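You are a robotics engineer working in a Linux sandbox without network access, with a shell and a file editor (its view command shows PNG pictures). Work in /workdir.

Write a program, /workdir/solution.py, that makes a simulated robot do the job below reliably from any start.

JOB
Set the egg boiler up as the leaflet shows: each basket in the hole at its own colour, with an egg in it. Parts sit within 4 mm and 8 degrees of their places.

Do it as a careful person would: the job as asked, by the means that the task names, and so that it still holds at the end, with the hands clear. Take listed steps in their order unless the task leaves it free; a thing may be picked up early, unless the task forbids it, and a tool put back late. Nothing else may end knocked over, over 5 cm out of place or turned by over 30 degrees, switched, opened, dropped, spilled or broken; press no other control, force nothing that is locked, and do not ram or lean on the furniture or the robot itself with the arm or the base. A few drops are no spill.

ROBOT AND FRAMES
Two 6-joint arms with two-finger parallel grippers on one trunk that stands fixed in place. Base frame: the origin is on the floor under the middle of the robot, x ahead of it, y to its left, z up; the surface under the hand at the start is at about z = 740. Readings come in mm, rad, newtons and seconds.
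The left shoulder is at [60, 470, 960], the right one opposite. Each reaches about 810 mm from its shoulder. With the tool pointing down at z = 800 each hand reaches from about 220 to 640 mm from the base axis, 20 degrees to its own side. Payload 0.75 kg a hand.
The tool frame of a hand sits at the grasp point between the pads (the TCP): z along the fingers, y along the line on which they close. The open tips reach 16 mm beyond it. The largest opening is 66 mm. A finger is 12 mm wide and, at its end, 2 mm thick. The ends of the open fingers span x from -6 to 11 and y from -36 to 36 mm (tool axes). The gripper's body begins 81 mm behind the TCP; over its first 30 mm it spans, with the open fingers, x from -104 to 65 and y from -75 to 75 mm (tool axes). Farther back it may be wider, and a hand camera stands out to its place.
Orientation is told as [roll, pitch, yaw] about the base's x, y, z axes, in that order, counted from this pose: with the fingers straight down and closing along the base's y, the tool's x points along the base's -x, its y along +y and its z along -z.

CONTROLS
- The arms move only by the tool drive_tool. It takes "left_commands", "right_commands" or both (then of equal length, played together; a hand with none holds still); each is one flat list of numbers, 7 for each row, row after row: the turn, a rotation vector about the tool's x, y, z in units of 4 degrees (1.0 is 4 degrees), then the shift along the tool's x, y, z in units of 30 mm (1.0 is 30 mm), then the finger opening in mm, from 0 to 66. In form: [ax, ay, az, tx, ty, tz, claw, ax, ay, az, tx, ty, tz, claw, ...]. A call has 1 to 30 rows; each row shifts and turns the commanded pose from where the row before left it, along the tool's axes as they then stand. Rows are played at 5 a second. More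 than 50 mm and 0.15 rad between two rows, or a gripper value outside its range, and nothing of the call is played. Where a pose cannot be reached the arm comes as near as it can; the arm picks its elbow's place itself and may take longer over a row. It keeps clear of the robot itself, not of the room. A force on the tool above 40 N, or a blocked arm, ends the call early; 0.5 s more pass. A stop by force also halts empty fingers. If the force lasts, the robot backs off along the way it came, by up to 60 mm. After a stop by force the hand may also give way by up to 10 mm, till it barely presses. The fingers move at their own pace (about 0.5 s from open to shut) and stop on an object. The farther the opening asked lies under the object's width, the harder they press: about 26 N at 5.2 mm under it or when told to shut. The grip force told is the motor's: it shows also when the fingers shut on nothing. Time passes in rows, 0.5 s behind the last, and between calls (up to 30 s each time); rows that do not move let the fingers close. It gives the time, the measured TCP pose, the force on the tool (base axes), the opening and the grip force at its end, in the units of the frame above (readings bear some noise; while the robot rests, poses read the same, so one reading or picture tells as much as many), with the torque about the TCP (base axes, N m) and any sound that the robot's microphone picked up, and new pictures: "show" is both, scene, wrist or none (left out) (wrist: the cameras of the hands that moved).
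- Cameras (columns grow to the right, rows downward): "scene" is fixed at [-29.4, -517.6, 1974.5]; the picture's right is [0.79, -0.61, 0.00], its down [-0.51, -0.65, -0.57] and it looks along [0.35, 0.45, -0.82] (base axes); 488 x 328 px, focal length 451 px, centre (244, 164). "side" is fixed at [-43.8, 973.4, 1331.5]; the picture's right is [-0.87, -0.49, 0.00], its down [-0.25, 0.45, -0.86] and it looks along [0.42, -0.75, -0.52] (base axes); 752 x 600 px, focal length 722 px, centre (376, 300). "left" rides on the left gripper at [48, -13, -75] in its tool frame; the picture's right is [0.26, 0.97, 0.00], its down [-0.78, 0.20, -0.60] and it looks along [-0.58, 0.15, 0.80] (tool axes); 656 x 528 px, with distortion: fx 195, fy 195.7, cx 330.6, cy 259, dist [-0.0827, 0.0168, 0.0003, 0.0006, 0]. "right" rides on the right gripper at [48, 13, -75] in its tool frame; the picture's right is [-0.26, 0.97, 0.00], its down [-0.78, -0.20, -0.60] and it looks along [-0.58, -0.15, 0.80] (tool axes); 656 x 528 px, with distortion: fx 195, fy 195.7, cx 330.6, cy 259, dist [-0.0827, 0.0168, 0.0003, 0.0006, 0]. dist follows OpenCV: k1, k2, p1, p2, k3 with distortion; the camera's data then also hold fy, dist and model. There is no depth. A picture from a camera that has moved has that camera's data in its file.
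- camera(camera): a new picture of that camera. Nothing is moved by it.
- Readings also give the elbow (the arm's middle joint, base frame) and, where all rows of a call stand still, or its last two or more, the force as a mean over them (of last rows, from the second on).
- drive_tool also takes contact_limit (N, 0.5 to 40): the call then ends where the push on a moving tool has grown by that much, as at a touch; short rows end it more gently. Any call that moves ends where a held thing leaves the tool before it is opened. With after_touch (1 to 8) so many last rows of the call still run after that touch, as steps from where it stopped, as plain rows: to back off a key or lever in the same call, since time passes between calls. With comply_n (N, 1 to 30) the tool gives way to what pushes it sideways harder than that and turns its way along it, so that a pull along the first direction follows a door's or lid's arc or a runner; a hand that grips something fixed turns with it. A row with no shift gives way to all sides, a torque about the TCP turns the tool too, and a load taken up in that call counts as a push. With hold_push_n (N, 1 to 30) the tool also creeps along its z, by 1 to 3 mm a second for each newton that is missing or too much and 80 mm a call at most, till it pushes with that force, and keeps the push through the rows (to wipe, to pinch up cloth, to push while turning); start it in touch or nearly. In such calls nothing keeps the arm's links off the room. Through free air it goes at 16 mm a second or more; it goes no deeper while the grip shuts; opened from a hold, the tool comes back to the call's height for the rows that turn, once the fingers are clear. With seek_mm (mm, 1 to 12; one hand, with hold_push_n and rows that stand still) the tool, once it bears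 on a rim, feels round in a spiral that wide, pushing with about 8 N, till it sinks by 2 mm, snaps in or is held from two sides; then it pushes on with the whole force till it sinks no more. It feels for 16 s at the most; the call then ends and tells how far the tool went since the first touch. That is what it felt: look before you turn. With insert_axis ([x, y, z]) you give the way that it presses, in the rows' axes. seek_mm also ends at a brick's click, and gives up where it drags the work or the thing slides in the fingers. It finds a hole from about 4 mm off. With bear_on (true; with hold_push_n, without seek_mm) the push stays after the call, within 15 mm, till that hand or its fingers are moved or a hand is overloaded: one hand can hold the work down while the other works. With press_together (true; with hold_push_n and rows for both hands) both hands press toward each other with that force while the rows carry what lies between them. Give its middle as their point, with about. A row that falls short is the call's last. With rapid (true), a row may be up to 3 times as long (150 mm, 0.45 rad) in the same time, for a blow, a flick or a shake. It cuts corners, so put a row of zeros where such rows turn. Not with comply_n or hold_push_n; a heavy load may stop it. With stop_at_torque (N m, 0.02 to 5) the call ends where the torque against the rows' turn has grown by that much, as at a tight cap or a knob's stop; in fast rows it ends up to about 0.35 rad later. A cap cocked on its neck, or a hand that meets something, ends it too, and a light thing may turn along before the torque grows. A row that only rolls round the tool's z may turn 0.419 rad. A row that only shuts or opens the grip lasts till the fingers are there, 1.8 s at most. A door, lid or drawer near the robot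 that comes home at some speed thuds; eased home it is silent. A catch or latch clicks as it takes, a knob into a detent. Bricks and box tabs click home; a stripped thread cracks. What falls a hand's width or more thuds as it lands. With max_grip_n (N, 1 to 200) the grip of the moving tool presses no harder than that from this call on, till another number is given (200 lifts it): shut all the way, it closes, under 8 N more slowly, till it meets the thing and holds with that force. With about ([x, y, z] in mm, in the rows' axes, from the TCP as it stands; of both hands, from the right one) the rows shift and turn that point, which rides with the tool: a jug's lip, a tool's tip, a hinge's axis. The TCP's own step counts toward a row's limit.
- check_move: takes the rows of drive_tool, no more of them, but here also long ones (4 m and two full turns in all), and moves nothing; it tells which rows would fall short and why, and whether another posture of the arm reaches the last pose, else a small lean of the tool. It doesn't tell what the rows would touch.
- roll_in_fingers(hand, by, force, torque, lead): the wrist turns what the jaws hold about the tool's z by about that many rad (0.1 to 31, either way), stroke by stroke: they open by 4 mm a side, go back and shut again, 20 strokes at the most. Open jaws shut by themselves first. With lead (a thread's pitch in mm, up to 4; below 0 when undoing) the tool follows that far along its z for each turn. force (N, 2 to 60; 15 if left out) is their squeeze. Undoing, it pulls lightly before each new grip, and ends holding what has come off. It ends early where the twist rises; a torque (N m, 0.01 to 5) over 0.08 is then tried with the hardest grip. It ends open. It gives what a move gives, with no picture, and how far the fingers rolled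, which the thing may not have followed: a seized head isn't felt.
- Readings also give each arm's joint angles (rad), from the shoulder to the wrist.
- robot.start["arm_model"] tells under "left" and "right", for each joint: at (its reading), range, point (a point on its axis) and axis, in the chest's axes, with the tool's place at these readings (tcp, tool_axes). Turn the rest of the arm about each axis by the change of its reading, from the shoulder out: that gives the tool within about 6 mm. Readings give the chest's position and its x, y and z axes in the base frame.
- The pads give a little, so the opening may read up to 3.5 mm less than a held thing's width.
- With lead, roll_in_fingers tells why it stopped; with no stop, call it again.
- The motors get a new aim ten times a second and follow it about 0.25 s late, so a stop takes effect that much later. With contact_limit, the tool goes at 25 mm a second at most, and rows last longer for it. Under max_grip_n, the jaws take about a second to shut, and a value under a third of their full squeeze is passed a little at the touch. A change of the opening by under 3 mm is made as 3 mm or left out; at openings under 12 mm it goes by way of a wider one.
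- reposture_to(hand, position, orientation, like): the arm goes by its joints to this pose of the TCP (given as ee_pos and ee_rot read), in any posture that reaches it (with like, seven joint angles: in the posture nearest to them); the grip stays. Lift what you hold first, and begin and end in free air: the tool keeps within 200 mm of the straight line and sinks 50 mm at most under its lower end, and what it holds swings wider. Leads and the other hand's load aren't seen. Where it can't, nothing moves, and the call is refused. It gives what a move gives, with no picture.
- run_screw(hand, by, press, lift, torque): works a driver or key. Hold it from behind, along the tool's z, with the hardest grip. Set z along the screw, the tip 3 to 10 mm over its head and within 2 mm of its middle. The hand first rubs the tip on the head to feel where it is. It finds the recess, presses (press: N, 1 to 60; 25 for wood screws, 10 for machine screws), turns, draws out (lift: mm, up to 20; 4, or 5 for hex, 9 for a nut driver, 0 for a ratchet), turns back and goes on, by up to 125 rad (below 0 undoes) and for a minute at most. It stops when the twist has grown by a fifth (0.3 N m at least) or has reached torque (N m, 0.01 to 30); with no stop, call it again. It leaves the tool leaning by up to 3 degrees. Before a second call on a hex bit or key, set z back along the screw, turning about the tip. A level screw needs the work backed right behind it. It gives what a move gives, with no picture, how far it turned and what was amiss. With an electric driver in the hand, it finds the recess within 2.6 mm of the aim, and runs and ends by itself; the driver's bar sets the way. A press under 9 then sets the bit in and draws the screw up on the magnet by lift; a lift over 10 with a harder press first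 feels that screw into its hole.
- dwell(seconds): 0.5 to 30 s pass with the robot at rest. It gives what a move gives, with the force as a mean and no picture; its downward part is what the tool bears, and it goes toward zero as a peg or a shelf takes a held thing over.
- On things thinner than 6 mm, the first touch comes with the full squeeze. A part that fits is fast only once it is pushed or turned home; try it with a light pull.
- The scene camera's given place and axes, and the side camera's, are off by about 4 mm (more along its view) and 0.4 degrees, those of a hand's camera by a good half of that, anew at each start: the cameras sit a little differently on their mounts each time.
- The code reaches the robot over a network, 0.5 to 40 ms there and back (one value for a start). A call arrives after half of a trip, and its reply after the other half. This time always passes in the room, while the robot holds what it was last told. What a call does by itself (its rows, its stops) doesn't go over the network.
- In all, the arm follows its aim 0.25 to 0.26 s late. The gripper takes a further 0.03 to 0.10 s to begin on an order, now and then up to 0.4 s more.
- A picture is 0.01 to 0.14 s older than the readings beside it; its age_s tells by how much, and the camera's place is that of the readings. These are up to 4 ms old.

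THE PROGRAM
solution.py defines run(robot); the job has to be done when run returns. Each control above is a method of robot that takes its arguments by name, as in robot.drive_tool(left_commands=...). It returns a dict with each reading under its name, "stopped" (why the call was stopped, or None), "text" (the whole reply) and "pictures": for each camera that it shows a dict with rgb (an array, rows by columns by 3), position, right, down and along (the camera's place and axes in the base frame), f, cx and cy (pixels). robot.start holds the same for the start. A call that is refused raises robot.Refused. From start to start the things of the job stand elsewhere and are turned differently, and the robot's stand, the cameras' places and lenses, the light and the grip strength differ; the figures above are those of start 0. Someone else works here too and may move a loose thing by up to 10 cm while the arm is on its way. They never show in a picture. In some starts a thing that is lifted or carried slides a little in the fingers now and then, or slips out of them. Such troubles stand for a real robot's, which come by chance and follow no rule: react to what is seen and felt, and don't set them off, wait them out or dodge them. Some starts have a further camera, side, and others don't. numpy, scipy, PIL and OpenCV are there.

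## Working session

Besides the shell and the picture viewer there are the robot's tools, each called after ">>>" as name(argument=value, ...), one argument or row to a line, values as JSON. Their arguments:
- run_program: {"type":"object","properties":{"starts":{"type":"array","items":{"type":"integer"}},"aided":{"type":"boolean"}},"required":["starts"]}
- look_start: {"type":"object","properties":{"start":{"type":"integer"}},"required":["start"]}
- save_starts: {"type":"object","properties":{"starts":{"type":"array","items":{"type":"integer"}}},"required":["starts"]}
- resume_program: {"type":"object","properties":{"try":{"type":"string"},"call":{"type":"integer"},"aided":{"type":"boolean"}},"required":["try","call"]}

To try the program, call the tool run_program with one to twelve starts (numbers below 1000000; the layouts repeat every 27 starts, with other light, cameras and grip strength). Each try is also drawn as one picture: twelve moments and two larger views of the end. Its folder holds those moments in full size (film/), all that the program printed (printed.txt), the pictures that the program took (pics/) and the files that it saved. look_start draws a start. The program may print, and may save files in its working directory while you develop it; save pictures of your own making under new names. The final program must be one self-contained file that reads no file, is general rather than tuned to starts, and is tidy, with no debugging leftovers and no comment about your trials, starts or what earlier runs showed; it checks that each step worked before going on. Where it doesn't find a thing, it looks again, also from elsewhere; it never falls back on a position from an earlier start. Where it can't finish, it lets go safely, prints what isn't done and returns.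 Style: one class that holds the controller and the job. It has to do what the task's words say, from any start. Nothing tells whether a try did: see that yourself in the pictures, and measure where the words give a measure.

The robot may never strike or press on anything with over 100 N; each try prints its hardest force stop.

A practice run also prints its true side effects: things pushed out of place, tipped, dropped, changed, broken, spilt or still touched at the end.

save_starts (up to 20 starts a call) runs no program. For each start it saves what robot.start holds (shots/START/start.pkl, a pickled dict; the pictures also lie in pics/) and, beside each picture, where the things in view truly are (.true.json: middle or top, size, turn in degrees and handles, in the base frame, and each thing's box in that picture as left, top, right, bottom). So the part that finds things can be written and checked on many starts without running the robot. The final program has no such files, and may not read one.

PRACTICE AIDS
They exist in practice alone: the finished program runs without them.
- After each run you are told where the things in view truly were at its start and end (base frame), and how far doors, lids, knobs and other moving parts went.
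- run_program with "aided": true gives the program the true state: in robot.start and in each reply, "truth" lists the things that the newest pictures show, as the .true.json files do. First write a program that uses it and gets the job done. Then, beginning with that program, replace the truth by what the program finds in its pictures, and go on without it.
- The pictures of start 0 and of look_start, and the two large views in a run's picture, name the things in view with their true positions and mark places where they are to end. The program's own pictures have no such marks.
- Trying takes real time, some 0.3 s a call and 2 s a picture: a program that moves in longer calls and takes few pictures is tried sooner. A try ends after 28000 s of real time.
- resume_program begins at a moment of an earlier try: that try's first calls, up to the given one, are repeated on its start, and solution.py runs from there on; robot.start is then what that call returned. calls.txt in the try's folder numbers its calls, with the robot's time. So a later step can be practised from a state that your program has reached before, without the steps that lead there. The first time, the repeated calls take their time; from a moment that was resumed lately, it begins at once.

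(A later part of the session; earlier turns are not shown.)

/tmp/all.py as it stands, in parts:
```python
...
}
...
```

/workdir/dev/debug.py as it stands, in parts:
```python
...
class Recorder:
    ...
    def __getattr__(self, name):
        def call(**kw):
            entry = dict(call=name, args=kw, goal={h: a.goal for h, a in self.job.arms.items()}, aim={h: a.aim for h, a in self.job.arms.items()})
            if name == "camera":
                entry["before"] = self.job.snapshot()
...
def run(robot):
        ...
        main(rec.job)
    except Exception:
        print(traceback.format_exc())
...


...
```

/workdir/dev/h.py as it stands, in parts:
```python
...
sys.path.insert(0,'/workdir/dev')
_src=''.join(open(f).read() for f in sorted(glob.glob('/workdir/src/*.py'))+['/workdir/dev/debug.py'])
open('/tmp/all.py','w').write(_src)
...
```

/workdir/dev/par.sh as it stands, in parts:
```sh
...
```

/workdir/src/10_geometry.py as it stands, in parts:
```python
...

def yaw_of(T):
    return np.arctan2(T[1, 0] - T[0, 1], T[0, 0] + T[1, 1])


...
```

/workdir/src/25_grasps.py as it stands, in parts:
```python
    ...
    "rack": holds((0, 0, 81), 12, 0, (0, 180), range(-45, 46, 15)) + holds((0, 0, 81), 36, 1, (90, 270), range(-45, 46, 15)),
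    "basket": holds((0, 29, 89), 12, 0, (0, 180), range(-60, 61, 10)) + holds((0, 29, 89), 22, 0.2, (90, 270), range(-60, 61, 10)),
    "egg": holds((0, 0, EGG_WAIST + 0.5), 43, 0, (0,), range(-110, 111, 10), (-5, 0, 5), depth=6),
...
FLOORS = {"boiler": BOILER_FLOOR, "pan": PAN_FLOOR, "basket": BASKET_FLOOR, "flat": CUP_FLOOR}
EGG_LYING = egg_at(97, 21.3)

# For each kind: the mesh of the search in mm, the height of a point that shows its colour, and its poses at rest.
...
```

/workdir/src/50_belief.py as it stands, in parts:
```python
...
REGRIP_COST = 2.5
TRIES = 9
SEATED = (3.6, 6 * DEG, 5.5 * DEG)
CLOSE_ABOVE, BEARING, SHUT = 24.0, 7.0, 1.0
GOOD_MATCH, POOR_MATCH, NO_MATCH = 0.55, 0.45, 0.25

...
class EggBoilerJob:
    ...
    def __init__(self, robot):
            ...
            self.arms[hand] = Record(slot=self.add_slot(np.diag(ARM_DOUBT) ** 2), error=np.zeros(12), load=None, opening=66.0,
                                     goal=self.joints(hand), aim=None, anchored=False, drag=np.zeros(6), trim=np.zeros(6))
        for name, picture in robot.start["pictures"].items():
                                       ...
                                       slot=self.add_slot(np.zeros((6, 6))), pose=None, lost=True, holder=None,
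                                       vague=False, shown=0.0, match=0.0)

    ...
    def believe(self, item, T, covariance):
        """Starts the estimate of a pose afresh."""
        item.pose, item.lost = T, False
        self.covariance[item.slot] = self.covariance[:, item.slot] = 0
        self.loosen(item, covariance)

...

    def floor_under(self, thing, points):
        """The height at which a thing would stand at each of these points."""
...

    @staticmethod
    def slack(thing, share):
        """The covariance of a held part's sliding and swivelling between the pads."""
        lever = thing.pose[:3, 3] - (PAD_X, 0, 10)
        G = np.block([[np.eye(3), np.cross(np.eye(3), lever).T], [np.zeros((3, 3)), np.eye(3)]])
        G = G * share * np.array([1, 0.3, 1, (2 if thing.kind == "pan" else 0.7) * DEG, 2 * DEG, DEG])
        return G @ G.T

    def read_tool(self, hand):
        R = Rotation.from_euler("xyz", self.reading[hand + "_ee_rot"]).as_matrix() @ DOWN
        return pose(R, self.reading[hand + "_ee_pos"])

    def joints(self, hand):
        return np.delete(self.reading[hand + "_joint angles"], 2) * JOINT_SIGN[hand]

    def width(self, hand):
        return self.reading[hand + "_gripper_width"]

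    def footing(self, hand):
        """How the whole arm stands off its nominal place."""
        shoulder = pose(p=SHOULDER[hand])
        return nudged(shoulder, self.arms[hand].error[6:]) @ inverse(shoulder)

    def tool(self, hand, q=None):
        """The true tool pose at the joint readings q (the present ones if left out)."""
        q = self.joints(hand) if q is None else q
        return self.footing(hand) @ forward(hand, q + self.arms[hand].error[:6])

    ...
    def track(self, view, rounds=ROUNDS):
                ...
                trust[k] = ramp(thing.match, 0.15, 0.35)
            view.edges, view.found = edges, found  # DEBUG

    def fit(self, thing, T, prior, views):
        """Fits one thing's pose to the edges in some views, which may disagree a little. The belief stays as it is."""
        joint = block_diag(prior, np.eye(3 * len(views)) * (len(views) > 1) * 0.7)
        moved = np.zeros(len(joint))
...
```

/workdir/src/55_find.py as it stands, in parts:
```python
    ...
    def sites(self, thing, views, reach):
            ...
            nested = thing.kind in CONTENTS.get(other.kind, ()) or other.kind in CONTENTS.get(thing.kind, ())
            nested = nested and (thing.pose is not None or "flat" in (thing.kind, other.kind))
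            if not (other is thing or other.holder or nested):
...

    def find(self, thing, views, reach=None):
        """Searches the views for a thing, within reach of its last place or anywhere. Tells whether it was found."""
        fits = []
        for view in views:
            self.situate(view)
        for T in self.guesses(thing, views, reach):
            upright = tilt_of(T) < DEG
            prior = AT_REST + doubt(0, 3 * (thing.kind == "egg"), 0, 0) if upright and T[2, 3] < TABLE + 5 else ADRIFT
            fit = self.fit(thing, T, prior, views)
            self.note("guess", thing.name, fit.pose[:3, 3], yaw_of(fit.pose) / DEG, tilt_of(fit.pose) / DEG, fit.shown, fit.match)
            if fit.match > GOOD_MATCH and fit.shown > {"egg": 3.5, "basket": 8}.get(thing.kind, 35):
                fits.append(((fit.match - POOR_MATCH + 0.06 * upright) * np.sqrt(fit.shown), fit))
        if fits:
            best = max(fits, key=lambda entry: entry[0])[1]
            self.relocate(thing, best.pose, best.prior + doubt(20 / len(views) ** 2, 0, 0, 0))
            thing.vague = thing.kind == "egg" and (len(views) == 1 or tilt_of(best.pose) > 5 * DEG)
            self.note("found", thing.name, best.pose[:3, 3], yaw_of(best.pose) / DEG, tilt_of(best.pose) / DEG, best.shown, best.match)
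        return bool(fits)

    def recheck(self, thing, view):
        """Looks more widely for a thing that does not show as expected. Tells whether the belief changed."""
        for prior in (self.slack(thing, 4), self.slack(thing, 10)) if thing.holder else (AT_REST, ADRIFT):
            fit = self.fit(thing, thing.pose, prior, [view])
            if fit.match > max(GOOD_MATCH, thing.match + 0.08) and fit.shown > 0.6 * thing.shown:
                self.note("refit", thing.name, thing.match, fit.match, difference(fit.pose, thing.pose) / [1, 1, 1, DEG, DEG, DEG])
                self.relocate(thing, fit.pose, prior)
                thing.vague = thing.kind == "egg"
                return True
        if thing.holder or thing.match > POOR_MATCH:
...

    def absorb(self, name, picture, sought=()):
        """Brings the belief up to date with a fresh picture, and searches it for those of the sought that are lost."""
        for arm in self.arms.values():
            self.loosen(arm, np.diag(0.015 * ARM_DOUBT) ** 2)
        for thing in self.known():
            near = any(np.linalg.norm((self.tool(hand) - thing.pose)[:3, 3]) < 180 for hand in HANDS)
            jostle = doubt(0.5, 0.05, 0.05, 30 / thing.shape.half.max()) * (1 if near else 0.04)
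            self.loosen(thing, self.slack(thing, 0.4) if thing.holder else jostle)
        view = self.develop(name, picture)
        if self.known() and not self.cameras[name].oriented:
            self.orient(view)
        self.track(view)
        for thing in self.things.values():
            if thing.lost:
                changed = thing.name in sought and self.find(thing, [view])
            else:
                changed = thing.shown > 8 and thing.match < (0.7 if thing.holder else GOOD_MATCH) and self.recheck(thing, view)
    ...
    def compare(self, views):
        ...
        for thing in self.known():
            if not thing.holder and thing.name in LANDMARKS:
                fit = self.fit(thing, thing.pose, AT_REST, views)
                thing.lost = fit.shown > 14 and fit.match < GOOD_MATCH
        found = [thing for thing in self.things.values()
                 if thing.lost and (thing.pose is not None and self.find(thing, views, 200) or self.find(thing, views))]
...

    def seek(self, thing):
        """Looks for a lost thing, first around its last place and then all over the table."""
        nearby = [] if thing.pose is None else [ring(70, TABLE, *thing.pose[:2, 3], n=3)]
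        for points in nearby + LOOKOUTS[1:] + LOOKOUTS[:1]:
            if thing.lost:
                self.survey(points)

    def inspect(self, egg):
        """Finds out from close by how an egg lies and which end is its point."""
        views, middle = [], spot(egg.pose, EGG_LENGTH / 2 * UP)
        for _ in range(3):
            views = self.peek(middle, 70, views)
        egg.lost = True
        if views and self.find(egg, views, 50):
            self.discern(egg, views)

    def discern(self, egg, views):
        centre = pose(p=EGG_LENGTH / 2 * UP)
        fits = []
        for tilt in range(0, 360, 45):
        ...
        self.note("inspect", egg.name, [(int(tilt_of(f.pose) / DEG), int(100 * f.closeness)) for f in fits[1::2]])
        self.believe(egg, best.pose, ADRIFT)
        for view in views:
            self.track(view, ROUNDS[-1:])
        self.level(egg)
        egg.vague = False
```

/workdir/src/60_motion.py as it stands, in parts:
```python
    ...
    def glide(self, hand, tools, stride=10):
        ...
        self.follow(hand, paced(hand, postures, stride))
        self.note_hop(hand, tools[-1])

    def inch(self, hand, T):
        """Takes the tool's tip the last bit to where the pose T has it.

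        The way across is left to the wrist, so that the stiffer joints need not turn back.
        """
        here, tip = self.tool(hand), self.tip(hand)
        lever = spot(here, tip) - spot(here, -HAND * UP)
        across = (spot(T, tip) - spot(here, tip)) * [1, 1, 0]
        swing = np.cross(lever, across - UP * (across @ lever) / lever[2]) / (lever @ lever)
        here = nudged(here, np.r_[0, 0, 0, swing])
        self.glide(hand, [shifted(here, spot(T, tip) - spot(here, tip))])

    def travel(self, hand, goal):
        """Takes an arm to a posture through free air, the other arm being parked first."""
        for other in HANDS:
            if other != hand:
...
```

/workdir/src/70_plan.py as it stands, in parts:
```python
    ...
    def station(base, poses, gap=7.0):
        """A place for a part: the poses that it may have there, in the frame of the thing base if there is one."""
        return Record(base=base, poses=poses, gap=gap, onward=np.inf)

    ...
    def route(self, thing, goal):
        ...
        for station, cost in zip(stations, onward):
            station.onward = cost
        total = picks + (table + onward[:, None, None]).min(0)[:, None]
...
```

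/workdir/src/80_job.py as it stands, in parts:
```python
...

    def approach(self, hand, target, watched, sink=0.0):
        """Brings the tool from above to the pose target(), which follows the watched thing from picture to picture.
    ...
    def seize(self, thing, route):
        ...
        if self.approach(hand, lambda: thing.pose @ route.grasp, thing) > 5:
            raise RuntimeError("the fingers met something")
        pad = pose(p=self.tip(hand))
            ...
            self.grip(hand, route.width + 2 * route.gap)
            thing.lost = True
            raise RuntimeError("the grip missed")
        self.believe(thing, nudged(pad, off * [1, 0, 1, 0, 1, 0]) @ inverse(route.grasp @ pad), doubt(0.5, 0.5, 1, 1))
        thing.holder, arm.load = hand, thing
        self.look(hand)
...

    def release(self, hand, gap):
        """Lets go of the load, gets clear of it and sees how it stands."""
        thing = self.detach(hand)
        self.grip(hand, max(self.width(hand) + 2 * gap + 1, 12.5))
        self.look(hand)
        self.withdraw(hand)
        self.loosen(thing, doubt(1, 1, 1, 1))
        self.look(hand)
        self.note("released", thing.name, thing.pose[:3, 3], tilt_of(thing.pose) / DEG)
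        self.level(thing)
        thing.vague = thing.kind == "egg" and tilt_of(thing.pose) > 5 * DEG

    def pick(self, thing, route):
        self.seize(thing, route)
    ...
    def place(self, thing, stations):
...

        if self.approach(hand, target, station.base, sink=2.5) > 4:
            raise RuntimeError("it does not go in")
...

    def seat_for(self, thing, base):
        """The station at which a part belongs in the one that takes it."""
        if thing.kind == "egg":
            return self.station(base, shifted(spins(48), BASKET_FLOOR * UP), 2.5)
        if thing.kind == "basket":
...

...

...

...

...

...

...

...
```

```bash
cd /workdir && cp -r src old/src_v2 && cat > dev/ed.py <<'E'
import glob,re
def files(): return sorted(glob.glob('/workdir/src/*.py'))+['/workdir/dev/debug.py']
def sub(a,b):
    hits=[f for f in files() if a in open(f).read()]
    assert len(hits)==1 and open(hits[0]).read().count(a)==1,(len(hits),a)
    s=open(hits[0]).read();open(hits[0],'w').write(s.replace(a,b))
def method(name,new):
    """replace a method (or top-level function) by new text; empty deletes"""
    for f in files():
        s=open(f).read()
        m=re.search(r'^(    @staticmethod\n)?    def %s\(.*?(?=^    def |^    @|^    # -----|^\S|\Z)'%name,s,re.S|re.M)
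        if m:
            tail='\n' if m.group(0).endswith('\n\n') else ''
            open(f,'w').write(s[:m.start()]+(new.strip('\n')+'\n'+tail if new else '')+s[m.end():]);return
    raise KeyError(name)
E
cd dev && python3 - <<'E'
from ed import *
sub('''def yaw_of(T):''','''def transport(lever):
    """How a small step of a pose moves another pose that rides on it, lever away."""
    return np.block([[np.eye(3), np.cross(np.eye(3), lever).T], [np.zeros((3, 3)), np.eye(3)]])


def yaw_of(T):''')
sub('holds((0, 29, 89), 22, 0.2,','holds((0, 29, 89), 22, 0.5,')
sub('''EGG_LYING = egg_at(97, 21.3)
''','''WOBBLE = {"pan": 2.0, "rack": 0.3, "basket": 0.1, "egg": 0.7}
EGG_LYING = egg_at(97, 21.3)

# The poses that each part may have in the boiler's frame once it is set up.
HOMES = {"pan": shifted(spins(2), BOILER_FLOOR * UP), "rack": shifted(spins(2), (BOILER_FLOOR + PAN_FLOOR) * UP),
         **{colour: standing(HOLE_X * i, HOLE_Y * j, [np.pi * (j < 0)], BOILER_FLOOR + PAN_FLOOR) for colour, (i, j) in SEATS.items()}}
HOMES["egg"] = shifted(np.concatenate([HOMES[colour] for colour in SEATS]), BASKET_FLOOR * UP)
''')
sub('''TRIES = 9
SEATED = (3.6, 6 * DEG, 5.5 * DEG)
''','''LIMITS = {"moves": 9, "touch-ups": 3, "searches": 6}
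SEATED = np.array([8.0, 4.5, 7 * DEG, 30 * DEG])
EXACT = {"rack": np.array([2.0, 4.5, 7 * DEG, 30 * DEG]), "basket": np.array([3.3, 4.5, 7 * DEG, 5 * DEG])}
SINK = {"pan": 2.5, "rack": 1.0, "basket": 0.0, "egg": 1.0}
''')
sub('NO_MATCH = 0.55, 0.45, 0.25','NO_MATCH = 0.55, 0.45, 0.3')
sub('''goal=self.joints(hand), aim=None, anchored=False, drag=np.zeros(6), trim=np.zeros(6))''','''goal=self.joints(hand), pictured=self.joints(hand), aim=None, anchored=False,
                                     drag=np.zeros(6), trim=np.zeros(6))''')
sub('vague=False, shown=0.0','missed=False, vague=False, shown=0.0')
sub('''        item.pose, item.lost = T, False
''','''        item.pose, item.lost, item.missed = T, False, False
''')
sub('''    def floor_under(self''','''    def jostle(self, thing, covariance):
        """Allows that a thing has been pushed, along with what stands in it."""
        G = np.zeros((len(self.covariance), 6))
        for rider in [thing, *self.contents(thing)]:
            G[rider.slot] = transport((rider.pose - thing.pose)[:3, 3])
        self.covariance += G @ covariance @ G.T

    def assume(self, thing, T, covariance):
        """Takes it as measured that a thing has the pose T."""
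        P = self.covariance
        gain = P[:, thing.slot] @ np.linalg.inv(P[thing.slot, thing.slot] + covariance)
        self.correct(gain @ difference(T, thing.pose))
        self.covariance = P - gain @ P[thing.slot]

    def floor_under(self''')
method('level','''
    def resting(self, thing, T, within=4.5):
        """The pose T set flat on what is under it, or None if it is far from that."""
        floor = self.floor_under(thing, T[None, :3, 3])[0]
        return standing(*T[:2, 3], yaw_of(T), floor) if abs(T[2, 3] - floor) < within and tilt_of(T) < 1.6 * within * DEG else None

    def level(self, thing, within=4.5):
        """Takes a thing that seems to stand nearly flat to stand quite so."""
        T = self.resting(thing, thing.pose, within)
        if T is not None:
            self.assume(thing, T, AT_REST + doubt(100, 0, 0, 100))

    def homes(self, thing):
        return self.things["boiler"].pose @ HOMES[thing.name.split()[0]]

    def misfit(self, thing):
        """How far a part is from its place in the boiler: across, in height, in tilt and in turn."""
        off = min(inverse(self.homes(thing)) @ self.where(thing), key=lambda T: np.hypot(*T[:2, 3]) + abs(yaw_of(T)))
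        return np.abs([np.hypot(*off[:2, 3]), off[2, 3], tilt_of(off), yaw_of(off) * (thing.kind != "egg")])

    def seated(self, thing, tolerance=SEATED):
        loose = thing.kind in GRASPS and not (thing.lost or thing.holder or self.things["boiler"].lost)
        return loose and (self.misfit(thing) < tolerance).all()
''')
method('slack','''
    @staticmethod
    def slack(thing, share):
        """The covariance of a held part's sliding and swivelling between the pads."""
        wobble = WOBBLE[thing.kind] * DEG
        G = transport(thing.pose[:3, 3] - (PAD_X, 0, 10)) * share * np.array([1, 0.1, 1, wobble, 2 * DEG, wobble / 2])
        return G @ G.T

    def age(self):
        """Lets the belief allow for what may have changed since the last picture."""
        for hand, arm in self.arms.items():
            q = self.joints(hand)
            stretched = abs(ramp(q[2], 0.75, 0.45) - ramp(arm.pictured[2], 0.75, 0.45))
            share = min(np.abs(q - arm.pictured).max(), 0.5) + stretched * (80 * np.linalg.norm(arm.error[3:5])) ** 2
            self.loosen(arm, np.diag(0.015 * ARM_DOUBT) ** 2 + share * block_diag(np.zeros((6, 6)), doubt(1, 0.3, 0.03, 0.07)))
            arm.pictured = q
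        for thing in self.known():
            push = doubt(0.4, 0.01, 0.01, 25 / thing.shape.half.max())
            if thing.holder:
                self.loosen(thing, self.slack(thing, 0.4))
            elif any(np.linalg.norm((self.tool(hand) - thing.pose)[:3, 3]) < 180 for hand in HANDS):
                self.jostle(thing, push)
                if self.seated(thing):
                    home = min(self.homes(thing), key=lambda T: np.linalg.norm(T - thing.pose))
                    free_turn = doubt(0, 1, 1, 1e4 * (thing.kind in ("basket", "egg")))
                    self.assume(thing, home if thing.kind != "egg" else pose(thing.pose[:3, :3], home[:3, 3]), 100 * push + free_turn)
''')
sub('''            view.edges, view.found = edges, found  # DEBUG
''','''            view.edges, view.found = edges, found  # DEBUG
        for thing in things:
            if thing.shown > 20:
                thing.missed = thing.match < (GOOD_MATCH if thing.missed else NO_MATCH)
''')
sub('''nested = nested and (thing.pose is not None or "flat" in (thing.kind, other.kind))''','''nested = nested and any(part.kind == "flat" or self.tries["moves", part.name] for part in (thing, other))''')
method('find','''
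    def find(self, thing, views, reach=None):
        """Searches the views for a thing, within reach of its last place or anywhere. Tells whether it was found."""
        for view in views:
            self.situate(view)
        starts, fits = [], []
        for T in self.guesses(thing, views, reach) + [thing.pose] * bool(reach):
            flat = self.resting(thing, T)
            if flat is not None:
                starts.append((flat, AT_REST + doubt(0, 3 * (thing.kind == "egg"), 0, 0), 0.08))
            if flat is None or reach:
                starts.append((T, ADRIFT, 0))
        for T, prior, bonus in starts:
            fit = self.fit(thing, T, prior, views)
            if POOR_MATCH < fit.match < 0.7:
                fit = self.fit(thing, fit.pose, prior, views)
            self.note("guess", thing.name, fit.pose[:3, 3], yaw_of(fit.pose) / DEG, tilt_of(fit.pose) / DEG, fit.shown, fit.match)
            taken = any(other is not thing and np.linalg.norm(spot(fit.pose - self.where(other), 25 * UP)) < 30
                        for other in self.known(thing.kind))
            if fit.match > GOOD_MATCH and fit.shown > {"egg": 3.5, "basket": 8}.get(thing.kind, 35) and not taken:
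                fits.append(((fit.match - POOR_MATCH + bonus) * np.sqrt(fit.shown), fit))
        if fits:
            best = max(fits, key=lambda entry: entry[0])[1]
            self.relocate(thing, best.pose, best.prior + doubt(20 / len(views) ** 2, 0, 0, 0))
            thing.vague = thing.kind == "egg" and (len(views) == 1 or tilt_of(best.pose) > 5 * DEG)
            self.note("found", thing.name, best.pose[:3, 3], yaw_of(best.pose) / DEG, tilt_of(best.pose) / DEG, best.shown, best.match)
        return bool(fits)
''')
method('recheck','''
    def catch_up(self, load, view):
        """Finds a load again that has slid down between the pads."""
        down = unit(-view.tools[load.holder][2, :3] * [1, 0, 1])
        still, *slid = (self.fit(load, shifted(load.pose, slide * down), self.slack(load, share), [view])
                        for slide, share in ((0, 0.7), (0, 4), (6, 2), (12, 2), (6, 8)))
        best = max(slid, key=lambda fit: fit.closeness * (fit.shown > 0.7 * still.shown))
        if best.closeness > still.closeness + 0.06 and best.match > max(still.match + 0.03, GOOD_MATCH):
            self.note("slid", load.name, still.match, best.match, still.closeness, best.closeness, difference(best.pose, load.pose) / [1, 1, 1, DEG, DEG, DEG])
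            self.believe(load, best.pose, self.slack(load, 1))
''')
method('absorb','''
    def absorb(self, name, picture, sought=()):
        """Brings the belief up to date with a fresh picture, and searches it for those of the sought that are missing."""
        self.age()
        view = self.develop(name, picture)
        if self.known() and not self.cameras[name].oriented:
            self.orient(view)
        if name in HANDS and self.arms[name].load:
            self.catch_up(self.arms[name].load, view)
        self.track(view)
        for thing in self.things.values():
            if thing.name in sought and (thing.lost or thing.missed) and self.find(thing, [view]):
                self.track(view, ROUNDS[-1:])
        self.note_view(view)
        return view
''')
sub('''            if not thing.holder and thing.name in LANDMARKS:
                fit = self.fit(thing, thing.pose, AT_REST, views)
                thing.lost = fit.shown > 14 and fit.match < GOOD_MATCH
''','''            if thing.name in LANDMARKS and not self.tries["moves", thing.name]:
                fit = self.fit(thing, thing.pose, AT_REST, views)
                shift = np.abs(apply(fit.pose - thing.pose, thing.shape.corners)).max()
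                thing.lost = fit.shown > 14 and (fit.match < GOOD_MATCH or shift > 4)
''')
method('seek','''
    def seek(self, thing):
        """Looks for a missing thing, first at its last place, then around it and then all over the table."""
        self.tries["searches", thing.name] += 1
        self.note("seek", thing.name, thing.lost, thing.shown, thing.match)
        if not thing.lost:
            self.inspect(thing)
        nearby = [] if thing.pose is None else [ring(70, TABLE, *thing.pose[:2, 3], n=3)]
        for points in nearby + LOOKOUTS[1:] + LOOKOUTS[:1]:
            if thing.lost:
                self.survey(points)
        if thing.lost:
            self.tries["searches", thing.name] = LIMITS["searches"]
''')
method('inspect','''
    def circle(self, point, distance):
        """Views of a point from three sides."""
        views = [self.look(hand) for hand in HANDS if self.arms[hand].load]
        for _ in range(3):
            views = self.peek(point, distance, views)
        return views

    def inspect(self, thing):
        """Finds out from close by how a thing stands or lies."""
        views = self.circle(spot(thing.pose, thing.shape.corners.mean(0)), 70 if thing.kind == "egg" else 130)
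        thing.lost = True
        if views and self.find(thing, views, 50):
            if thing.kind == "egg":
                self.discern(thing, views)
            for view in views:
                self.track(view, ROUNDS[-1:])
            self.level(thing)
        thing.missed = thing.vague = False
''')
sub('''    def discern(self, egg, views):
''','''    def discern(self, egg, views):
        """Finds which end of an egg is its point."""
''')
sub('''        self.believe(egg, best.pose, ADRIFT)
        for view in views:
            self.track(view, ROUNDS[-1:])
        self.level(egg)
        egg.vague = False
''','''        self.believe(egg, best.pose, ADRIFT)
''')
method('inch','''
    def inch(self, hand, T):
        """Takes the tool's tip the last bit toward where the pose T has it.

        The way across is left to the wrist, so that the stiffer joints need not turn back.
        """
        here, tip = self.tool(hand), self.tip(hand)
        lever = spot(here, tip) - spot(here, -HAND * UP)
        goal = spot(here, tip) + spot(T - here, tip) * [0.65, 0.65, 1]
        across = (goal - spot(here, tip)) * [1, 1, 0]
        swing = np.cross(lever, across - UP * (across @ lever) / lever[2]) / (lever @ lever)
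        here = nudged(here, np.r_[0, 0, 0, swing])
        self.glide(hand, [shifted(here, goal - spot(here, tip))])
        self.note_hop(hand, T)
''')
sub('''        self.note_hop(hand, tools[-1])
''','')
method('approach','''
    def watch(self, hand, thing):
        """Takes a picture with a hand, and makes sure that its load and a thing are still where they were."""
        if self.arms[hand].load and self.width(hand) < SHUT:
            raise RuntimeError("the hand is empty")
        self.look(hand)
        if thing and thing.shown > 14:
            least = (0.62 if thing.kind == "egg" else POOR_MATCH) - 0.07 * self.tries["searches", thing.name]
            thing.missed = thing.match < least
            if thing.missed:
                raise RuntimeError(f"{thing.name} does not show as expected")

    def approach(self, hand, target, watched, sink=0.0):
        """Brings the tool from above to the pose target(), which follows the watched thing from picture to picture.

        It goes up to sink deeper, and ends early where it bears on something. Tells how high above the target it is.
        """
        arm, planned = self.arms[hand], target()
        way = self.corridor(hand, planned)

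        def above(height):
            return shifted(target(), [*(np.interp(height, way[:, 2], way[:, k]) for k in (0, 1)), height])

        def offset():
            return spot(self.tool(hand) - target(), self.tip(hand))

        def check():
            self.watch(hand, watched)
            shift, twist = np.linalg.norm(difference(target(), planned).reshape(2, 3), axis=1)
            if shift > 15 or twist > 12 * DEG:
                raise RuntimeError("the place has changed")
            return offset()[2]

        if np.linalg.norm(offset()) < 10:
            self.glide(hand, [above(9)], 5)
        else:
            self.travel(hand, self.near_posture(hand, shifted(planned, way[-1]), self.posture(hand, planned)))
        if arm.load:
            self.loosen(arm.load, self.slack(arm.load, 1))
        elif not self.seated(watched):
            self.jostle(watched, doubt(3, 0, 0, 4))
        pictured, pressed = check(), 0.0
        for _ in range(20):
            height = offset()[2]
            if height < 1 - sink or pressed > BEARING:
                break
            if height > CLOSE_ABOVE + 6:
                step = (height - CLOSE_ABOVE) / np.ceil((height - CLOSE_ABOVE) / 30)
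                self.glide(hand, [above(height - share * step) for share in (0.1, 0.5, 1)])
            else:
                step = min(6, height + sink)
                self.inch(hand, above(height - step))
            lag = offset()[2] - (height - step)
            pressed = pressed + lag if lag > 0.5 * step else min(lag, -arm.trim[2])
            if 4 < offset()[2] < pictured - 9:
                pictured = check()
        check()
        self.note("bottom", offset(), pressed, arm.trim[:3], self.reading[hand + "_ft_force"])
        arm.trim[2] += max(pressed, 0)
        return offset()[2]
''')
sub('''            raise RuntimeError("the fingers met something")''','''            thing.missed = True
            raise RuntimeError("the fingers met something")''')
sub('''            thing.lost = True
            raise RuntimeError("the grip missed")
        self.believe(thing, nudged(pad, off * [1, 0, 1, 0, 1, 0]) @ inverse(route.grasp @ pad), doubt(0.5, 0.5, 1, 1))
''','''            thing.missed = True
            raise RuntimeError("the grip missed")
        self.believe(thing, nudged(pad, off * [1, 0, 1, 0, 1, 0]) @ inverse(route.grasp @ pad), doubt(0.5, 0.3, 0.4, 0.4))
''')
method('release','''
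    def release(self, hand, gap):
        """Lets go of the load, gets clear of it and sees how it stands."""
        thing = self.detach(hand)
        self.level(thing, 7)
        thing.vague = tilt_of(thing.pose) > 5 * DEG
        self.grip(hand, max(self.width(hand) + 2 * gap + 1, 12.5))
        self.look(hand)
        self.withdraw(hand)
        self.jostle(thing, doubt(1, 0, 0, 2))
        self.watch(hand, thing)
        self.note("released", thing.name, thing.pose[:3, 3], self.misfit(thing) / [1, 1, DEG, DEG], thing.match)
''')
method('pick','''
    def lift(self, thing):
        self.withdraw(thing.holder)
        self.loosen(thing, self.slack(thing, 1.5))
        self.watch(thing.holder, None)
''')
sub('station.base, sink=2.5) > 4:','station.base, SINK[thing.kind]) > 5:')
method('true_up','')
method('seat_for','''
    def seat_for(self, thing, base):
        """The station at which a part belongs in the one that takes it."""
        if thing.kind == "egg":
            return self.station(base, shifted(spins(48), BASKET_FLOOR * UP), 2.5)
        if thing.kind != "basket" or self.seated(thing):
            return self.station(self.things["boiler"], HOMES[thing.name], 5.0)
        poses = inverse(base.pose) @ self.homes(thing)
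        hole = np.sign(poses[0, :2, 3]) * (HOLE_X, HOLE_Y)
        poses[0, :2, 3] = np.clip(poses[0, :2, 3], hole - 0.7, hole + 0.7)
        return self.station(base, poses, 5.0)

    def may(self, effort, thing):
        return self.tries[effort, thing.name] < LIMITS[effort]
''')
s=open('/workdir/src/80_job.py').read()
i=s.index('    def misfit(self, thing, base)');j=s.index('    def steps(self)')
s=s[:i]+s[j:]
s=s.replace('self.tries[egg.name] >= TRIES','not self.may("moves", egg)')
s=s[:s.index('    def next_step')]+'''    def next_step(self):
        """The step of a part that is in a hand, else the first one that is still to do and can be tried, if any."""
        steps = self.steps()
        for thing, base in steps:
            if thing.holder:
                return thing, base
        for thing, base in steps:
            empty = not self.contents(thing)
            if self.seated(thing):
                inexact = not self.seated(thing, EXACT.get(thing.kind, SEATED))
                if inexact and self.may("touch-ups", thing) and (empty or thing.kind == "basket"):
                    return thing, base
            elif not thing.lost and empty and self.ready(base) and self.may("moves", thing):
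                return thing, base
        return None

    def ready(self, base):
        return not base.lost if base.kind == "boiler" else self.seated(base)

    def advance(self, thing, base):
        """Moves a part to its seat or to a free spot on the way there, or sets it straight in its seat."""
        if thing.holder and not (self.may("moves", thing) and self.ready(base)):
            return self.place(thing, self.free_spots(thing))
        touch_up = self.seated(thing)
        self.tries["touch-ups" if touch_up else "moves", thing.name] += 1
        route = self.route(thing, self.seat_for(thing, base))
        self.note("route", thing.name, base.name, route.hand, route.cost, route.width, self.misfit(thing) / [1, 1, DEG, DEG])
        if not thing.holder:
            if not np.isfinite(route.cost):
                raise RuntimeError("there is no way to move it")
            self.seize(thing, route)
            if not touch_up:
                self.lift(thing)
        return self.place(thing, route.stations[:1] if touch_up else route.stations)

    def review(self):
        """Looks the boiler over from several sides, and each egg that does not seem upright from close by."""
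        views = self.circle(spot(self.things["boiler"].pose, 60 * UP), 110)
        for egg in self.known("egg"):
            fit = self.fit(egg, egg.pose, ADRIFT, views)
            self.note("review", egg.name, tilt_of(fit.pose) / DEG, fit.shown, fit.match)
            if self.seated(egg) and (tilt_of(fit.pose) > 6 * DEG or fit.match < GOOD_MATCH):
                self.inspect(egg)

    def work(self):
        """Does the steps as they are seen to be needed, until a last look shows none."""
        reviewed = False
        while True:
            for thing in self.things.values():
                needed = thing.pose is not None or thing.kind not in ("flat", "leaflet")
                if (thing.lost or thing.missed) and needed and not thing.holder and self.may("searches", thing):
                    self.seek(thing)
            step = self.next_step()
            if step and step[0].vague and not step[0].holder:
                self.inspect(step[0])
            elif step:
                self.advance(*step)
            elif reviewed or self.things["boiler"].lost:
                return
            else:
                self.review()
            reviewed = not step

    def run(self):
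        for hand in HANDS:
            self.anchor(hand)
        self.survey(LOOKOUTS[0])
        for _ in range(60):
            try:
                self.recover()
                self.work()
                break
            except (RuntimeError, self.robot.Refused) as setback:
                self.note("SETBACK", setback)
        for hand in HANDS:
            self.park(hand)
        for thing, base in self.steps():
            if not self.seated(thing):
                print(f"Not done: {thing.name} is not in its place in {base.name}.")
'''
open('/workdir/src/80_job.py','w').write(s)
sub('gap=gap, onward=np.inf)','gap=gap, onward=0.0)')
sub('station.onward = cost','station.onward = min(cost, 100)')
sub('''        def call(**kw):
''','''        def call(**kw):
            if len(self.log) > 1150: raise KeyboardInterrupt
''')
sub('except Exception:','except (Exception, KeyboardInterrupt):')
E
cat > r2.py <<'E'
from h import *
from k1 import restore
from bt import terr
# replay the pictures of a run through the present tracker: r2.py run start:hi,... [v]
class Job(EggBoilerJob):
    def note(s,*a):
        if a[0] in('slid',): super().note(s.k,*a)
    def note_view(s,v): pass
for st in sys.argv[2].split(','):
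    st,hi=st.split(':');f,L=load('%s_start%s'%(sys.argv[1],st));job=Job(Record(start=decode(f)));begun=False;t0=time.time();n=0;E={'held':[],'seated':[]}
    for k,e in enumerate(L[:int(hi)]):
        job.k=k+1
        if 'reply' not in e: continue
        if e['call']!='camera': job.reading=e['reply'];continue
        b=e['before'];c=e['args']['camera']
        if not b['tries']: continue
        if not begun: restore(job,b);begun=True
        for h,a in job.arms.items():
            a.opening=b['arms'][h]['opening'];l=b['arms'][h]['load']
            if a.load and not l: job.level(job.detach(h),7)
            if l and not a.load:
                t=job.things[l];job.believe(t,b['things'][l]['pose'],doubt(.5,.3,.4,.4));job.loosen(t,job.slack(t,.7));t.holder=h;a.load=t
            elif l and np.abs(a.pictured-job.joints(h)).max()>.08: job.loosen(a.load,job.slack(a.load,1.2))
        job.absorb(c,pic(e['reply'],c));n+=1
        tr=e['reply']['truth'];d={t.name:terr(t.name,job.where(t),tr) for t in job.known() if t.shown>20};d={k:v for k,v in d.items() if v is not None}
        g=[v[:3] for n_,v in d.items() if n_=='boiler'] or [v[:3] for n_,v in d.items() if not job.things[n_].holder]
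        if not g: continue
        g=np.median(g,0);out=[]
        for n_,v in d.items():
            t=job.things[n_];v[:3]-=g
            if t.holder or job.seated(t): E['held' if t.holder else 'seated'].append(v[:4])
            if np.abs(v[:3]).max()>3 or abs(v[3])>4 or t.missed: out.append('%s%s(%s|%d/%.2f)'%(n_,'*'*bool(t.holder),','.join('%d'%round(x) for x in v[:4]),t.shown,t.match))
        if out and len(sys.argv)>3: print(k+1,*out)
    print(st,'%.2f s/pic'%((time.time()-t0)/n),{k:(np.sqrt(np.mean(np.square(v),0)),np.abs(v).max(0)) for k,v in E.items()},flush=True)
E
./par.sh r2.py 009 45:172,14:507,21:570 30:720 v
```

```text
37 pan*(-1,4,1,1|73/0.66)
[0 110] 43 slid pan 0.59 0.63 0.14 0.22 [ 1.6  4.4  3.1 -3.5 -1.1  1.3]
43 pan*(2,3,-2,-2|74/0.58)
49 pan*(2,4,-3,-2|75/0.54)
[0 221] 143 slid yellow 0.79 0.84 0.39 0.72 [ 1.9  1.  -3.5 -0.9  0.3 -0.1]
[0 232] 150 slid yellow 0.77 0.80 0.29 0.63 [ 0.  -1.   4.8  0.6  0.1  0. ]
166 yellow(-3,-21,7,2|64/0.32)
171 yellow(-3,-20,7,2|68/0.25)
45 0.36 s/pic {'held': (array([0.9, 1.7, 1. , 0.8]), array([2.3, 4. , 2.6, 2.3])), 'seated': (array([0.4, 0.7, 0.3, 0.3]), array([1.1, 1.5, 0.5, 1.3]))}
55 pan(-4,4,-10,1|74/0.33)
60 pan(-4,1,-10,0|104/0.32)
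82 pan(-5,0,-8,-1|32/0.54)
84 pan(-5,0,-8,-1|47/0.47)
92 pan(-5,1,-8,-1|37/0.53)
94 pan(-4,0,-8,-1|42/0.55)
99 pan(-5,1,-8,-1|62/0.46) red(0,-3,0,1|21/0.66)
101 pan(-4,1,-8,-1|33/0.38)
103 pan(-4,1,-8,-1|33/0.38)
108 pan(-4,1,-8,-1|34/0.35)
[0 190] 117 slid red 0.41 0.78 0.11 0.63 [ 0.5 -0.7 11.5  0.1 -0.3 -0. ]
117 pan(-5,2,-8,0|69/0.69)
119 pan(-5,2,-8,0|61/0.67)
121 pan(-4,1,-8,-1|55/0.66)
127 pan(-3,1,-8,-1|44/0.74)
129 pan(-3,1,-8,-1|49/0.70) red(-1,1,-4,-3|60/0.78)
134 pan(-3,1,-8,-1|67/0.68) red(-1,1,-4,-3|60/0.79)
136 pan(-3,1,-7,-1|66/0.66) red(-1,0,-3,-1|60/0.79)
138 pan(-3,1,-7,-1|56/0.70)
143 pan(-2,1,-7,-1|43/0.71)
145 pan(-2,1,-7,-1|33/0.76)
149 pan(-3,1,-7,-1|41/0.77) red(-1,0,-3,1|58/0.75)
154 pan(-3,2,-7,-1|59/0.74) red(-1,0,-3,1|61/0.79)
173 pan(-3,2,-7,-1|62/0.57) red(-1,0,-3,1|71/0.75)
175 pan(-3,2,-7,-1|47/0.60) red(-1,0,-3,0|74/0.70)
177 pan(-4,2,-7,-1|37/0.69)
179 pan(-3,2,-7,-1|31/0.73)
189 pan(-3,2,-7,-1|25/0.68) yellow*(0,-1,-3,0|67/0.71)
191 pan(-2,2,-7,-1|31/0.48) yellow(0,-1,-4,-2|63/0.75)
196 pan(-3,2,-7,-1|44/0.62) yellow(0,-1,-3,-2|74/0.82)
198 pan(-3,2,-7,-1|23/0.33) yellow(0,-1,-3,-2|26/0.65)
200 yellow(0,-1,-3,-1|27/0.60)
212 pan(-3,2,-7,-1|29/0.29)
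214 pan(-3,2,-7,-1|57/0.64)
216 pan(-4,2,-7,-1|55/0.67)
218 pan(-4,2,-7,-1|53/0.62)
220 pan(-4,1,-7,-2|50/0.62)
226 pan(-4,1,-7,-2|48/0.60)
228 pan(-4,1,-7,-1|61/0.53) green(0,1,-4,-2|55/0.73)
233 pan(-4,1,-7,-2|60/0.60) green(0,1,-4,-2|61/0.74)
[0 330] 245 slid blue 0.65 0.71 0.27 0.35 [ 0.1  1.3 -0.7 -0.5  0.4  0.1]
[0 335] 250 slid blue 0.62 0.70 0.25 0.37 [ 1.9 -1.5  3.6  0.9  0.6 -0.1]
252 pan(-3,1,-7,-2|75/0.33)
254 pan(-3,-1,-7,-2|67/0.47)
256 pan(-4,-2,-7,-2|60/0.51)
262 pan(-4,-2,-7,-3|51/0.44) blue*(0,-2,-3,-1|39/0.78)
264 pan(-4,-2,-7,-3|58/0.39) blue(1,-3,-4,4|55/0.77)
269 pan(-4,-2,-7,-3|74/0.47) blue(0,-2,-3,3|66/0.83)
271 pan(-3,-2,-7,-3|61/0.47) blue(0,0,-3,2|60/0.78)
273 pan(-3,-2,-7,-2|62/0.47)
279 pan(-3,-2,-7,-2|64/0.46)
[0 370] 281 slid blue 0.79 0.83 0.42 0.68 [-0.6  1.8 -0.4 -0.9 -0.3  0. ]
281 pan(-4,-2,-7,-2|40/0.53)
285 pan(-4,-2,-7,-2|60/0.45) blue(0,0,-3,0|56/0.81)
290 pan(-3,-2,-7,-2|58/0.48) blue(0,0,-3,1|61/0.83)
292 pan(-3,-2,-7,-2|86/0.63) green(0,1,-3,-3|72/0.65)
294 pan(-3,-2,-7,-2|75/0.60) green(1,1,-3,-3|73/0.67)
299 pan(-2,-2,-7,-1|56/0.73)
301 pan(-2,-2,-7,-1|34/0.78)
305 pan(-2,-2,-7,-1|40/0.69) yellow(0,0,-3,0|58/0.72)
310 pan(-2,-3,-7,-1|74/0.61) yellow(0,-1,-3,1|60/0.71)
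312 pan(-2,-3,-7,-1|23/0.44)
314 pan(-2,-3,-7,-1|24/0.35)
320 pan(-2,-3,-7,-1|24/0.29)
329 pan(-2,-2,-7,-1|81/0.41) white*(0,-2,3,1|65/0.71)
331 pan(-2,-2,-7,-1|62/0.29)
333 pan(-1,-2,-7,-1|54/0.47)
335 pan(-1,-2,-7,0|55/0.43)
[0 437] 341 slid white 0.49 0.66 0.16 0.30 [-2.6  2.1  2.  -1.1 -1.3 -0. ]
341 pan(-1,-2,-7,0|48/0.44)
343 pan(-1,-2,-7,0|48/0.48) white(-2,2,-4,3|72/0.59)
348 pan(-1,-2,-7,0|64/0.49) white(-2,1,-4,3|78/0.54)
350 pan(-1,-2,-7,0|50/0.60) white(-2,0,-3,4|46/0.55)
352 pan(-2,-2,-7,0|50/0.59) white(-2,0,-3,4|21/0.59)
357 pan(-1,-2,-7,0|47/0.61)
359 pan(-1,-2,-7,0|42/0.62) red*(1,-2,-4,1|41/0.79) white(-2,-1,-2,5|35/0.61)
363 pan(-1,-2,-7,0|46/0.63) red(0,-3,-4,2|73/0.74)
368 pan(-1,-2,-7,0|52/0.58) red(0,-2,-4,2|76/0.73) white(-2,-2,-2,5|20/0.64)
370 pan(-1,-2,-7,0|45/0.43) red(0,-1,-4,3|80/0.71)
372 pan(-1,-2,-6,0|45/0.70) red(0,0,-3,0|77/0.72)
377 pan(0,-2,-6,0|31/0.68) red(0,0,-3,-2|73/0.71)
[0 479] 379 slid yellow 0.42 0.61 0.24 0.37 [-2.2  1.3 -2.9 -0.6 -2.9  0. ]
379 pan(0,-2,-6,0|23/0.72)
[0 486] 384 slid yellow 0.69 0.79 0.24 0.34 [ 0.3 -1.3 -0.6  0.5  0.2 -0. ]
384 pan(0,0,-6,0|62/0.61) red(0,0,-3,-2|70/0.72)
386 pan(0,0,-6,0|57/0.62) red(0,0,-3,-2|72/0.74)
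388 pan(-1,0,-6,0|44/0.52) red(-1,1,-3,-2|78/0.75)
390 pan(-1,0,-6,0|33/0.49) red(-1,1,-3,-2|81/0.76)
392 pan(-1,0,-6,0|24/0.56) red(0,1,-3,-2|82/0.72)
399 pan(0,0,-6,-1|22/0.70) red(0,1,-3,-3|67/0.71)
401 pan(0,0,-6,-1|25/0.64) red(0,1,-3,-3|70/0.69) yellow(0,-1,-4,-2|74/0.73)
406 pan(0,0,-6,-1|41/0.52) red(-1,1,-3,-3|82/0.75) yellow(0,0,-3,-2|78/0.68)
408 pan(-1,0,-6,-1|72/0.58) red(0,1,-3,-2|38/0.82) yellow(0,0,-3,0|61/0.72)
410 pan(-2,0,-6,-1|64/0.57) red(-1,1,-3,-1|38/0.84)
416 pan(-2,0,-6,-1|38/0.67) red(-1,1,-3,1|39/0.83) green(-1,-2,-1,4|64/0.63)
418 pan(-2,-1,-6,-1|30/0.80) green(-1,-2,-1,5|61/0.65)
423 pan(-2,-1,-6,-1|75/0.58) green(-1,-2,-1,5|64/0.56)
425 pan(-2,-1,-6,-1|76/0.59) green(-1,-2,-1,5|63/0.56)
427 pan(-2,-1,-6,-1|76/0.63) green(-1,-2,-1,5|66/0.61)
429 pan(-2,-1,-6,-1|69/0.67) green(-1,-2,-1,4|66/0.66)
431 pan(-2,-2,-6,-1|62/0.66)
433 pan(-2,-2,-6,-1|51/0.68)
439 pan(-3,-2,-6,-1|33/0.73) green(-1,-2,-2,4|61/0.71)
441 pan(-3,-2,-6,-1|35/0.66) yellow(-2,1,-4,3|60/0.64) green(-1,-2,-2,5|55/0.71)
446 pan(-2,-2,-6,-1|67/0.62) yellow(-2,0,-4,3|62/0.73)
448 pan(-2,-2,-6,-1|79/0.58) yellow(-1,0,-3,2|61/0.74) purple(-3,2,-1,0|20/0.25)
450 pan(-2,-2,-6,-1|67/0.59)
456 pan(-2,-2,-6,-1|46/0.61)
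[0 562] 458 slid yellow 0.70 0.74 0.45 0.54 [-0.9 -0.1 -1.5  0.  -1.  -0. ]
458 pan(-2,-2,-6,-1|37/0.72) green(-1,-2,-2,4|59/0.70)
462 pan(-2,-2,-6,-1|37/0.72) yellow(-1,0,-3,2|56/0.66)
467 pan(-2,-2,-6,-1|74/0.57) green(-1,-2,-1,4|71/0.60)
469 pan(-2,-1,-6,-1|70/0.70) purple(-3,2,-1,0|52/0.22)
471 pan(-2,-1,-6,0|74/0.73) purple(-3,2,-1,0|24/0.33)
476 pan(-2,-1,-6,-1|74/0.71)
478 pan(-2,-1,-6,-1|47/0.77) green*(-1,0,-3,0|47/0.76)
482 pan(-2,-1,-6,-1|56/0.64) green(0,2,-4,-3|55/0.76)
487 pan(-2,-1,-6,-1|61/0.68) green(0,1,-3,-3|61/0.71)
489 pan(-2,-1,-6,-1|37/0.39)
491 pan(-2,-1,-6,-1|32/0.32)
499 purple*(0,0,-3,-1|69/0.74)
504 pan(-2,-1,-6,-1|33/0.39) purple*(1,-1,-5,0|67/0.76)
[0 616] 506 slid purple 0.65 0.80 0.32 0.52 [ 1.5  1.6 -7.7 -1.8 -1.2  0. ]
506 pan(-2,-1,-6,-1|46/0.49) green(1,1,-3,-1|78/0.77) purple*(1,-2,3,0|72/0.80)
14 0.33 s/pic {'held': (array([0.6, 0.9, 1.9, 0.7]), array([1.2, 2.4, 5.2, 2. ])), 'seated': (array([0.8, 0.8, 1.9, 1.6]), array([2.4, 2.7, 3.9, 4.9]))}
22 pan(2,4,0,0|113/0.69) rack(-2,-4,0,0|160/0.81)
24 pan(17,34,0,1|99/0.05) rack(-17,-34,0,0|143/0.83)
30 pan(33,70,0,1|77/0.14)
31 pan(33,70,0,1|87/0.22)
33 pan(33,70,0,1|200/0.07)
35 pan(33,70,0,1|157/0.09)
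37 pan(33,70,0,1|141/0.09)
39 pan(33,68,0,1|82/0.06)
41 pan(16,34,0,1|64/0.06) rack(-16,-34,0,-1|110/0.82)
46 pan(16,34,0,1|38/0.05) rack(-16,-34,0,-1|102/0.83)
68 pan(-1,3,0,0|62/0.67)
73 pan(0,5,0,0|101/0.58)
93 pan(0,6,0,0|63/0.70)
95 pan(0,6,0,0|55/0.63)
102 pan(0,5,0,0|42/0.70)
104 pan(0,4,0,0|46/0.74)
144 red(-4,6,-8,-1|20/0.66)
166 yellow*(0,-1,3,1|74/0.75)
204 red(-4,5,-6,-2|27/0.20)
206 red(1,3,-4,0|73/0.56)
[0 372] 243 slid green 0.55 0.59 0.43 0.50 [ 0.1 -0.3 -1.2 -0.1  0.5 -0.1]
273 green(-1,-4,-3,0|84/0.69)
314 green(1,4,-5,0|20/0.77)
319 green(0,5,-5,1|34/0.74)
359 green(1,5,-5,1|43/0.34)
361 green(1,5,-5,0|44/0.32)
366 green(1,5,-5,0|21/0.40)
368 green(1,5,-5,0|21/0.43)
373 green(1,5,-5,0|43/0.32)
375 green(1,5,-5,0|48/0.33)
377 green(1,5,-5,1|52/0.28)
379 green(1,5,-5,1|48/0.25)
381 green(2,5,-5,1|27/0.26)
395 green(3,4,-5,1|30/0.26)
398 green(3,4,-5,1|21/0.36)
400 green(3,4,-5,1|23/0.35)
[0 575] 408 slid purple 0.76 0.83 0.27 0.64 [ 0.8  1.5 -2.2 -0.8  0.1 -0.1]
413 green(3,4,-5,1|21/0.32)
416 green(3,5,-5,1|51/0.39)
418 green(3,5,-5,0|53/0.41) purple*(0,-1,-3,0|53/0.77)
424 green(2,5,-5,1|42/0.28) purple*(0,-1,-3,1|52/0.78)
426 green(2,5,-5,1|41/0.27)
431 green(3,5,-5,1|52/0.34)
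434 green(2,5,-5,1|42/0.41)
436 green(2,5,-5,1|20/0.42)
442 red(-1,2,0,-5|53/0.81)
453 green(2,4,-5,1|38/0.39)
460 green(4,4,-5,-3|24/0.75)
462 egg 4(3,1,-1,0|23/0.74)
493 egg 2(1,-1,-5,0|46/0.37)
498 egg 2(1,0,-5,0|38/0.81)
501 egg 2(0,0,-4,0|29/0.82)
503 egg 2(0,0,-3,0|29/0.79)
[0 744] 532 slid egg 2 0.71 0.75 0.39 0.45 [-3.8  0.2 -1.   0.1 -6.4  0.3]
534 red(0,-1,0,5|44/0.55)
539 red(-1,-1,0,4|75/0.58)
563 egg 4(6,2,-1,0|34/0.82) egg 5(3,1,-1,0|34/0.83)
565 egg 1(5,-1,-1,0|35/0.80) egg 4(5,1,-1,0|23/0.80) egg 5(3,0,-1,0|34/0.83)
567 egg 1(5,-2,-1,0|46/0.84) egg 5(4,0,-1,0|36/0.83)
570 green(0,4,-5,3|35/0.30) egg 4(4,0,-1,0|43/0.80)
21 0.23 s/pic {'held': (array([0.7, 1. , 1.4, 0.5]), array([2.1, 3. , 3.4, 1.6])), 'seated': (array([0.6, 1. , 0.5, 1. ]), array([1.9, 5.7, 3.5, 4.7]))}
39 pan*(1,3,-4,0|65/0.59)
41 pan*(2,3,-5,-1|65/0.61)
43 pan*(2,2,-4,0|64/0.61)
50 pan*(2,2,-5,0|60/0.59)
[0 237] 152 slid red 0.74 0.80 0.48 0.59 [ 2.9 -0.5 -4.1  0.4  0.3 -0. ]
[0 285] 193 slid yellow 0.72 0.79 0.35 0.48 [ 0.5 -2.   2.5  1.4  0.9  0.3]
[0 287] 195 slid yellow 0.72 0.79 0.44 0.53 [-0.3 -0.7  0.4  0.5 -0.1  0.1]
197 yellow*(1,0,-3,1|23/0.74)
230 green*(0,-3,-3,0|74/0.72)
232 green*(0,-3,-4,0|74/0.71)
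259 green*(0,-1,0,7|74/0.64)
264 green*(0,-1,1,6|80/0.62)
266 green*(1,-1,1,7|80/0.60)
268 green*(1,-1,0,7|80/0.61)
270 green*(0,0,0,6|80/0.64)
280 green(-10,8,0,1|85/0.19)
285 green(-9,7,0,1|81/0.19)
325 yellow(0,-1,0,4|80/0.49) green(-9,8,0,1|26/0.09)
327 yellow(1,-1,0,5|74/0.50) green(-9,8,0,1|22/0.09)
330 yellow(1,-1,0,5|31/0.82) green(-9,8,0,1|25/0.44)
332 yellow(1,-1,0,4|47/0.62) green(-9,8,0,1|58/0.19)
334 yellow(1,-1,0,4|34/0.68) green(-9,8,0,1|28/0.22)
336 yellow(1,-1,0,4|27/0.67) green(-9,7,0,1|41/0.28)
338 yellow(1,-1,0,5|70/0.52) green(-9,8,0,1|23/0.07)
340 yellow(0,-1,0,5|75/0.49)
346 yellow(1,-1,0,5|69/0.54)
[0 475] 348 slid red 0.76 0.79 0.42 0.63 [ 1.8  0.3 -3.7 -0.3 -0.9 -0. ]
348 yellow(1,-1,0,5|69/0.55)
357 yellow(1,-1,0,5|71/0.56) green(-9,7,0,2|27/0.07)
359 yellow(1,-1,0,4|71/0.55) green(-9,7,0,2|25/0.07)
361 yellow(0,-1,0,4|74/0.56) green(-9,7,0,2|23/0.07)
[0 497] 370 slid red 0.55 0.78 0.27 0.58 [ 3.3 -2.6 -4.1  2.   0.8 -0.1]
375 green(-9,7,0,2|29/0.07)
377 green(-9,7,0,2|32/0.11)
379 yellow(0,-1,0,4|68/0.54) green(-9,7,0,2|26/0.07)
394 green(-9,7,0,2|23/0.07)
396 green(-9,7,0,2|64/0.11)
398 green(-9,7,0,2|65/0.11)
404 green(-9,7,0,2|67/0.09)
[0 532] 406 slid yellow 0.59 0.78 0.29 0.45 [-1.7 -1.3 -6.3  0.9 -3.3  0.2]
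406 green(-10,7,0,1|68/0.07)
411 green(-10,7,0,1|57/0.14)
413 green(-10,7,1,1|55/0.13)
415 green(-10,7,1,1|56/0.10)
417 green(-10,7,1,1|60/0.09)
419 green(-10,7,1,1|62/0.11)
421 green(-10,7,1,1|63/0.09)
429 green(-9,6,1,1|66/0.09)
431 green(-9,6,1,1|67/0.10)
501 red(1,3,0,-4|55/0.75)
503 red*(-1,3,-3,0|48/0.74)
[0 678] 541 slid red 0.77 0.81 0.51 0.60 [ 0.2 -0.5 -1.   0.2 -0.3 -0. ]
[0 698] 561 slid red 0.73 0.81 0.40 0.64 [ 2.6 -1.3 -3.3  0.9  0.2 -0.1]
582 red*(-1,3,-3,1|51/0.79)
587 white(2,-3,1,-1|35/0.56)
589 white(2,-3,1,-1|65/0.68)
591 white(2,-3,1,-1|49/0.62)
600 red*(0,4,-2,1|53/0.78)
607 white(2,-4,1,-1|41/0.61)
619 green*(-1,-1,0,4|73/0.74)
649 white*(1,-1,3,1|69/0.61)
662 white(0,1,0,5|69/0.63)
[0 822] 679 slid purple 0.70 0.77 0.36 0.49 [-0.3  0.6 -0.  -0.3 -1.1  0.1]
[0 863] 716 slid egg 5 0.73 0.76 0.23 0.38 [-3.2 -0.8  0.4  1.9 -3.7  0.4]
30 0.33 s/pic {'held': (array([0.8, 1.3, 1.8, 1.7]), array([2.5, 3.8, 4.8, 7.1])), 'seated': (array([0.9, 0.9, 0.5, 1.2]), array([2.2, 2.6, 0.9, 4.9]))}
```

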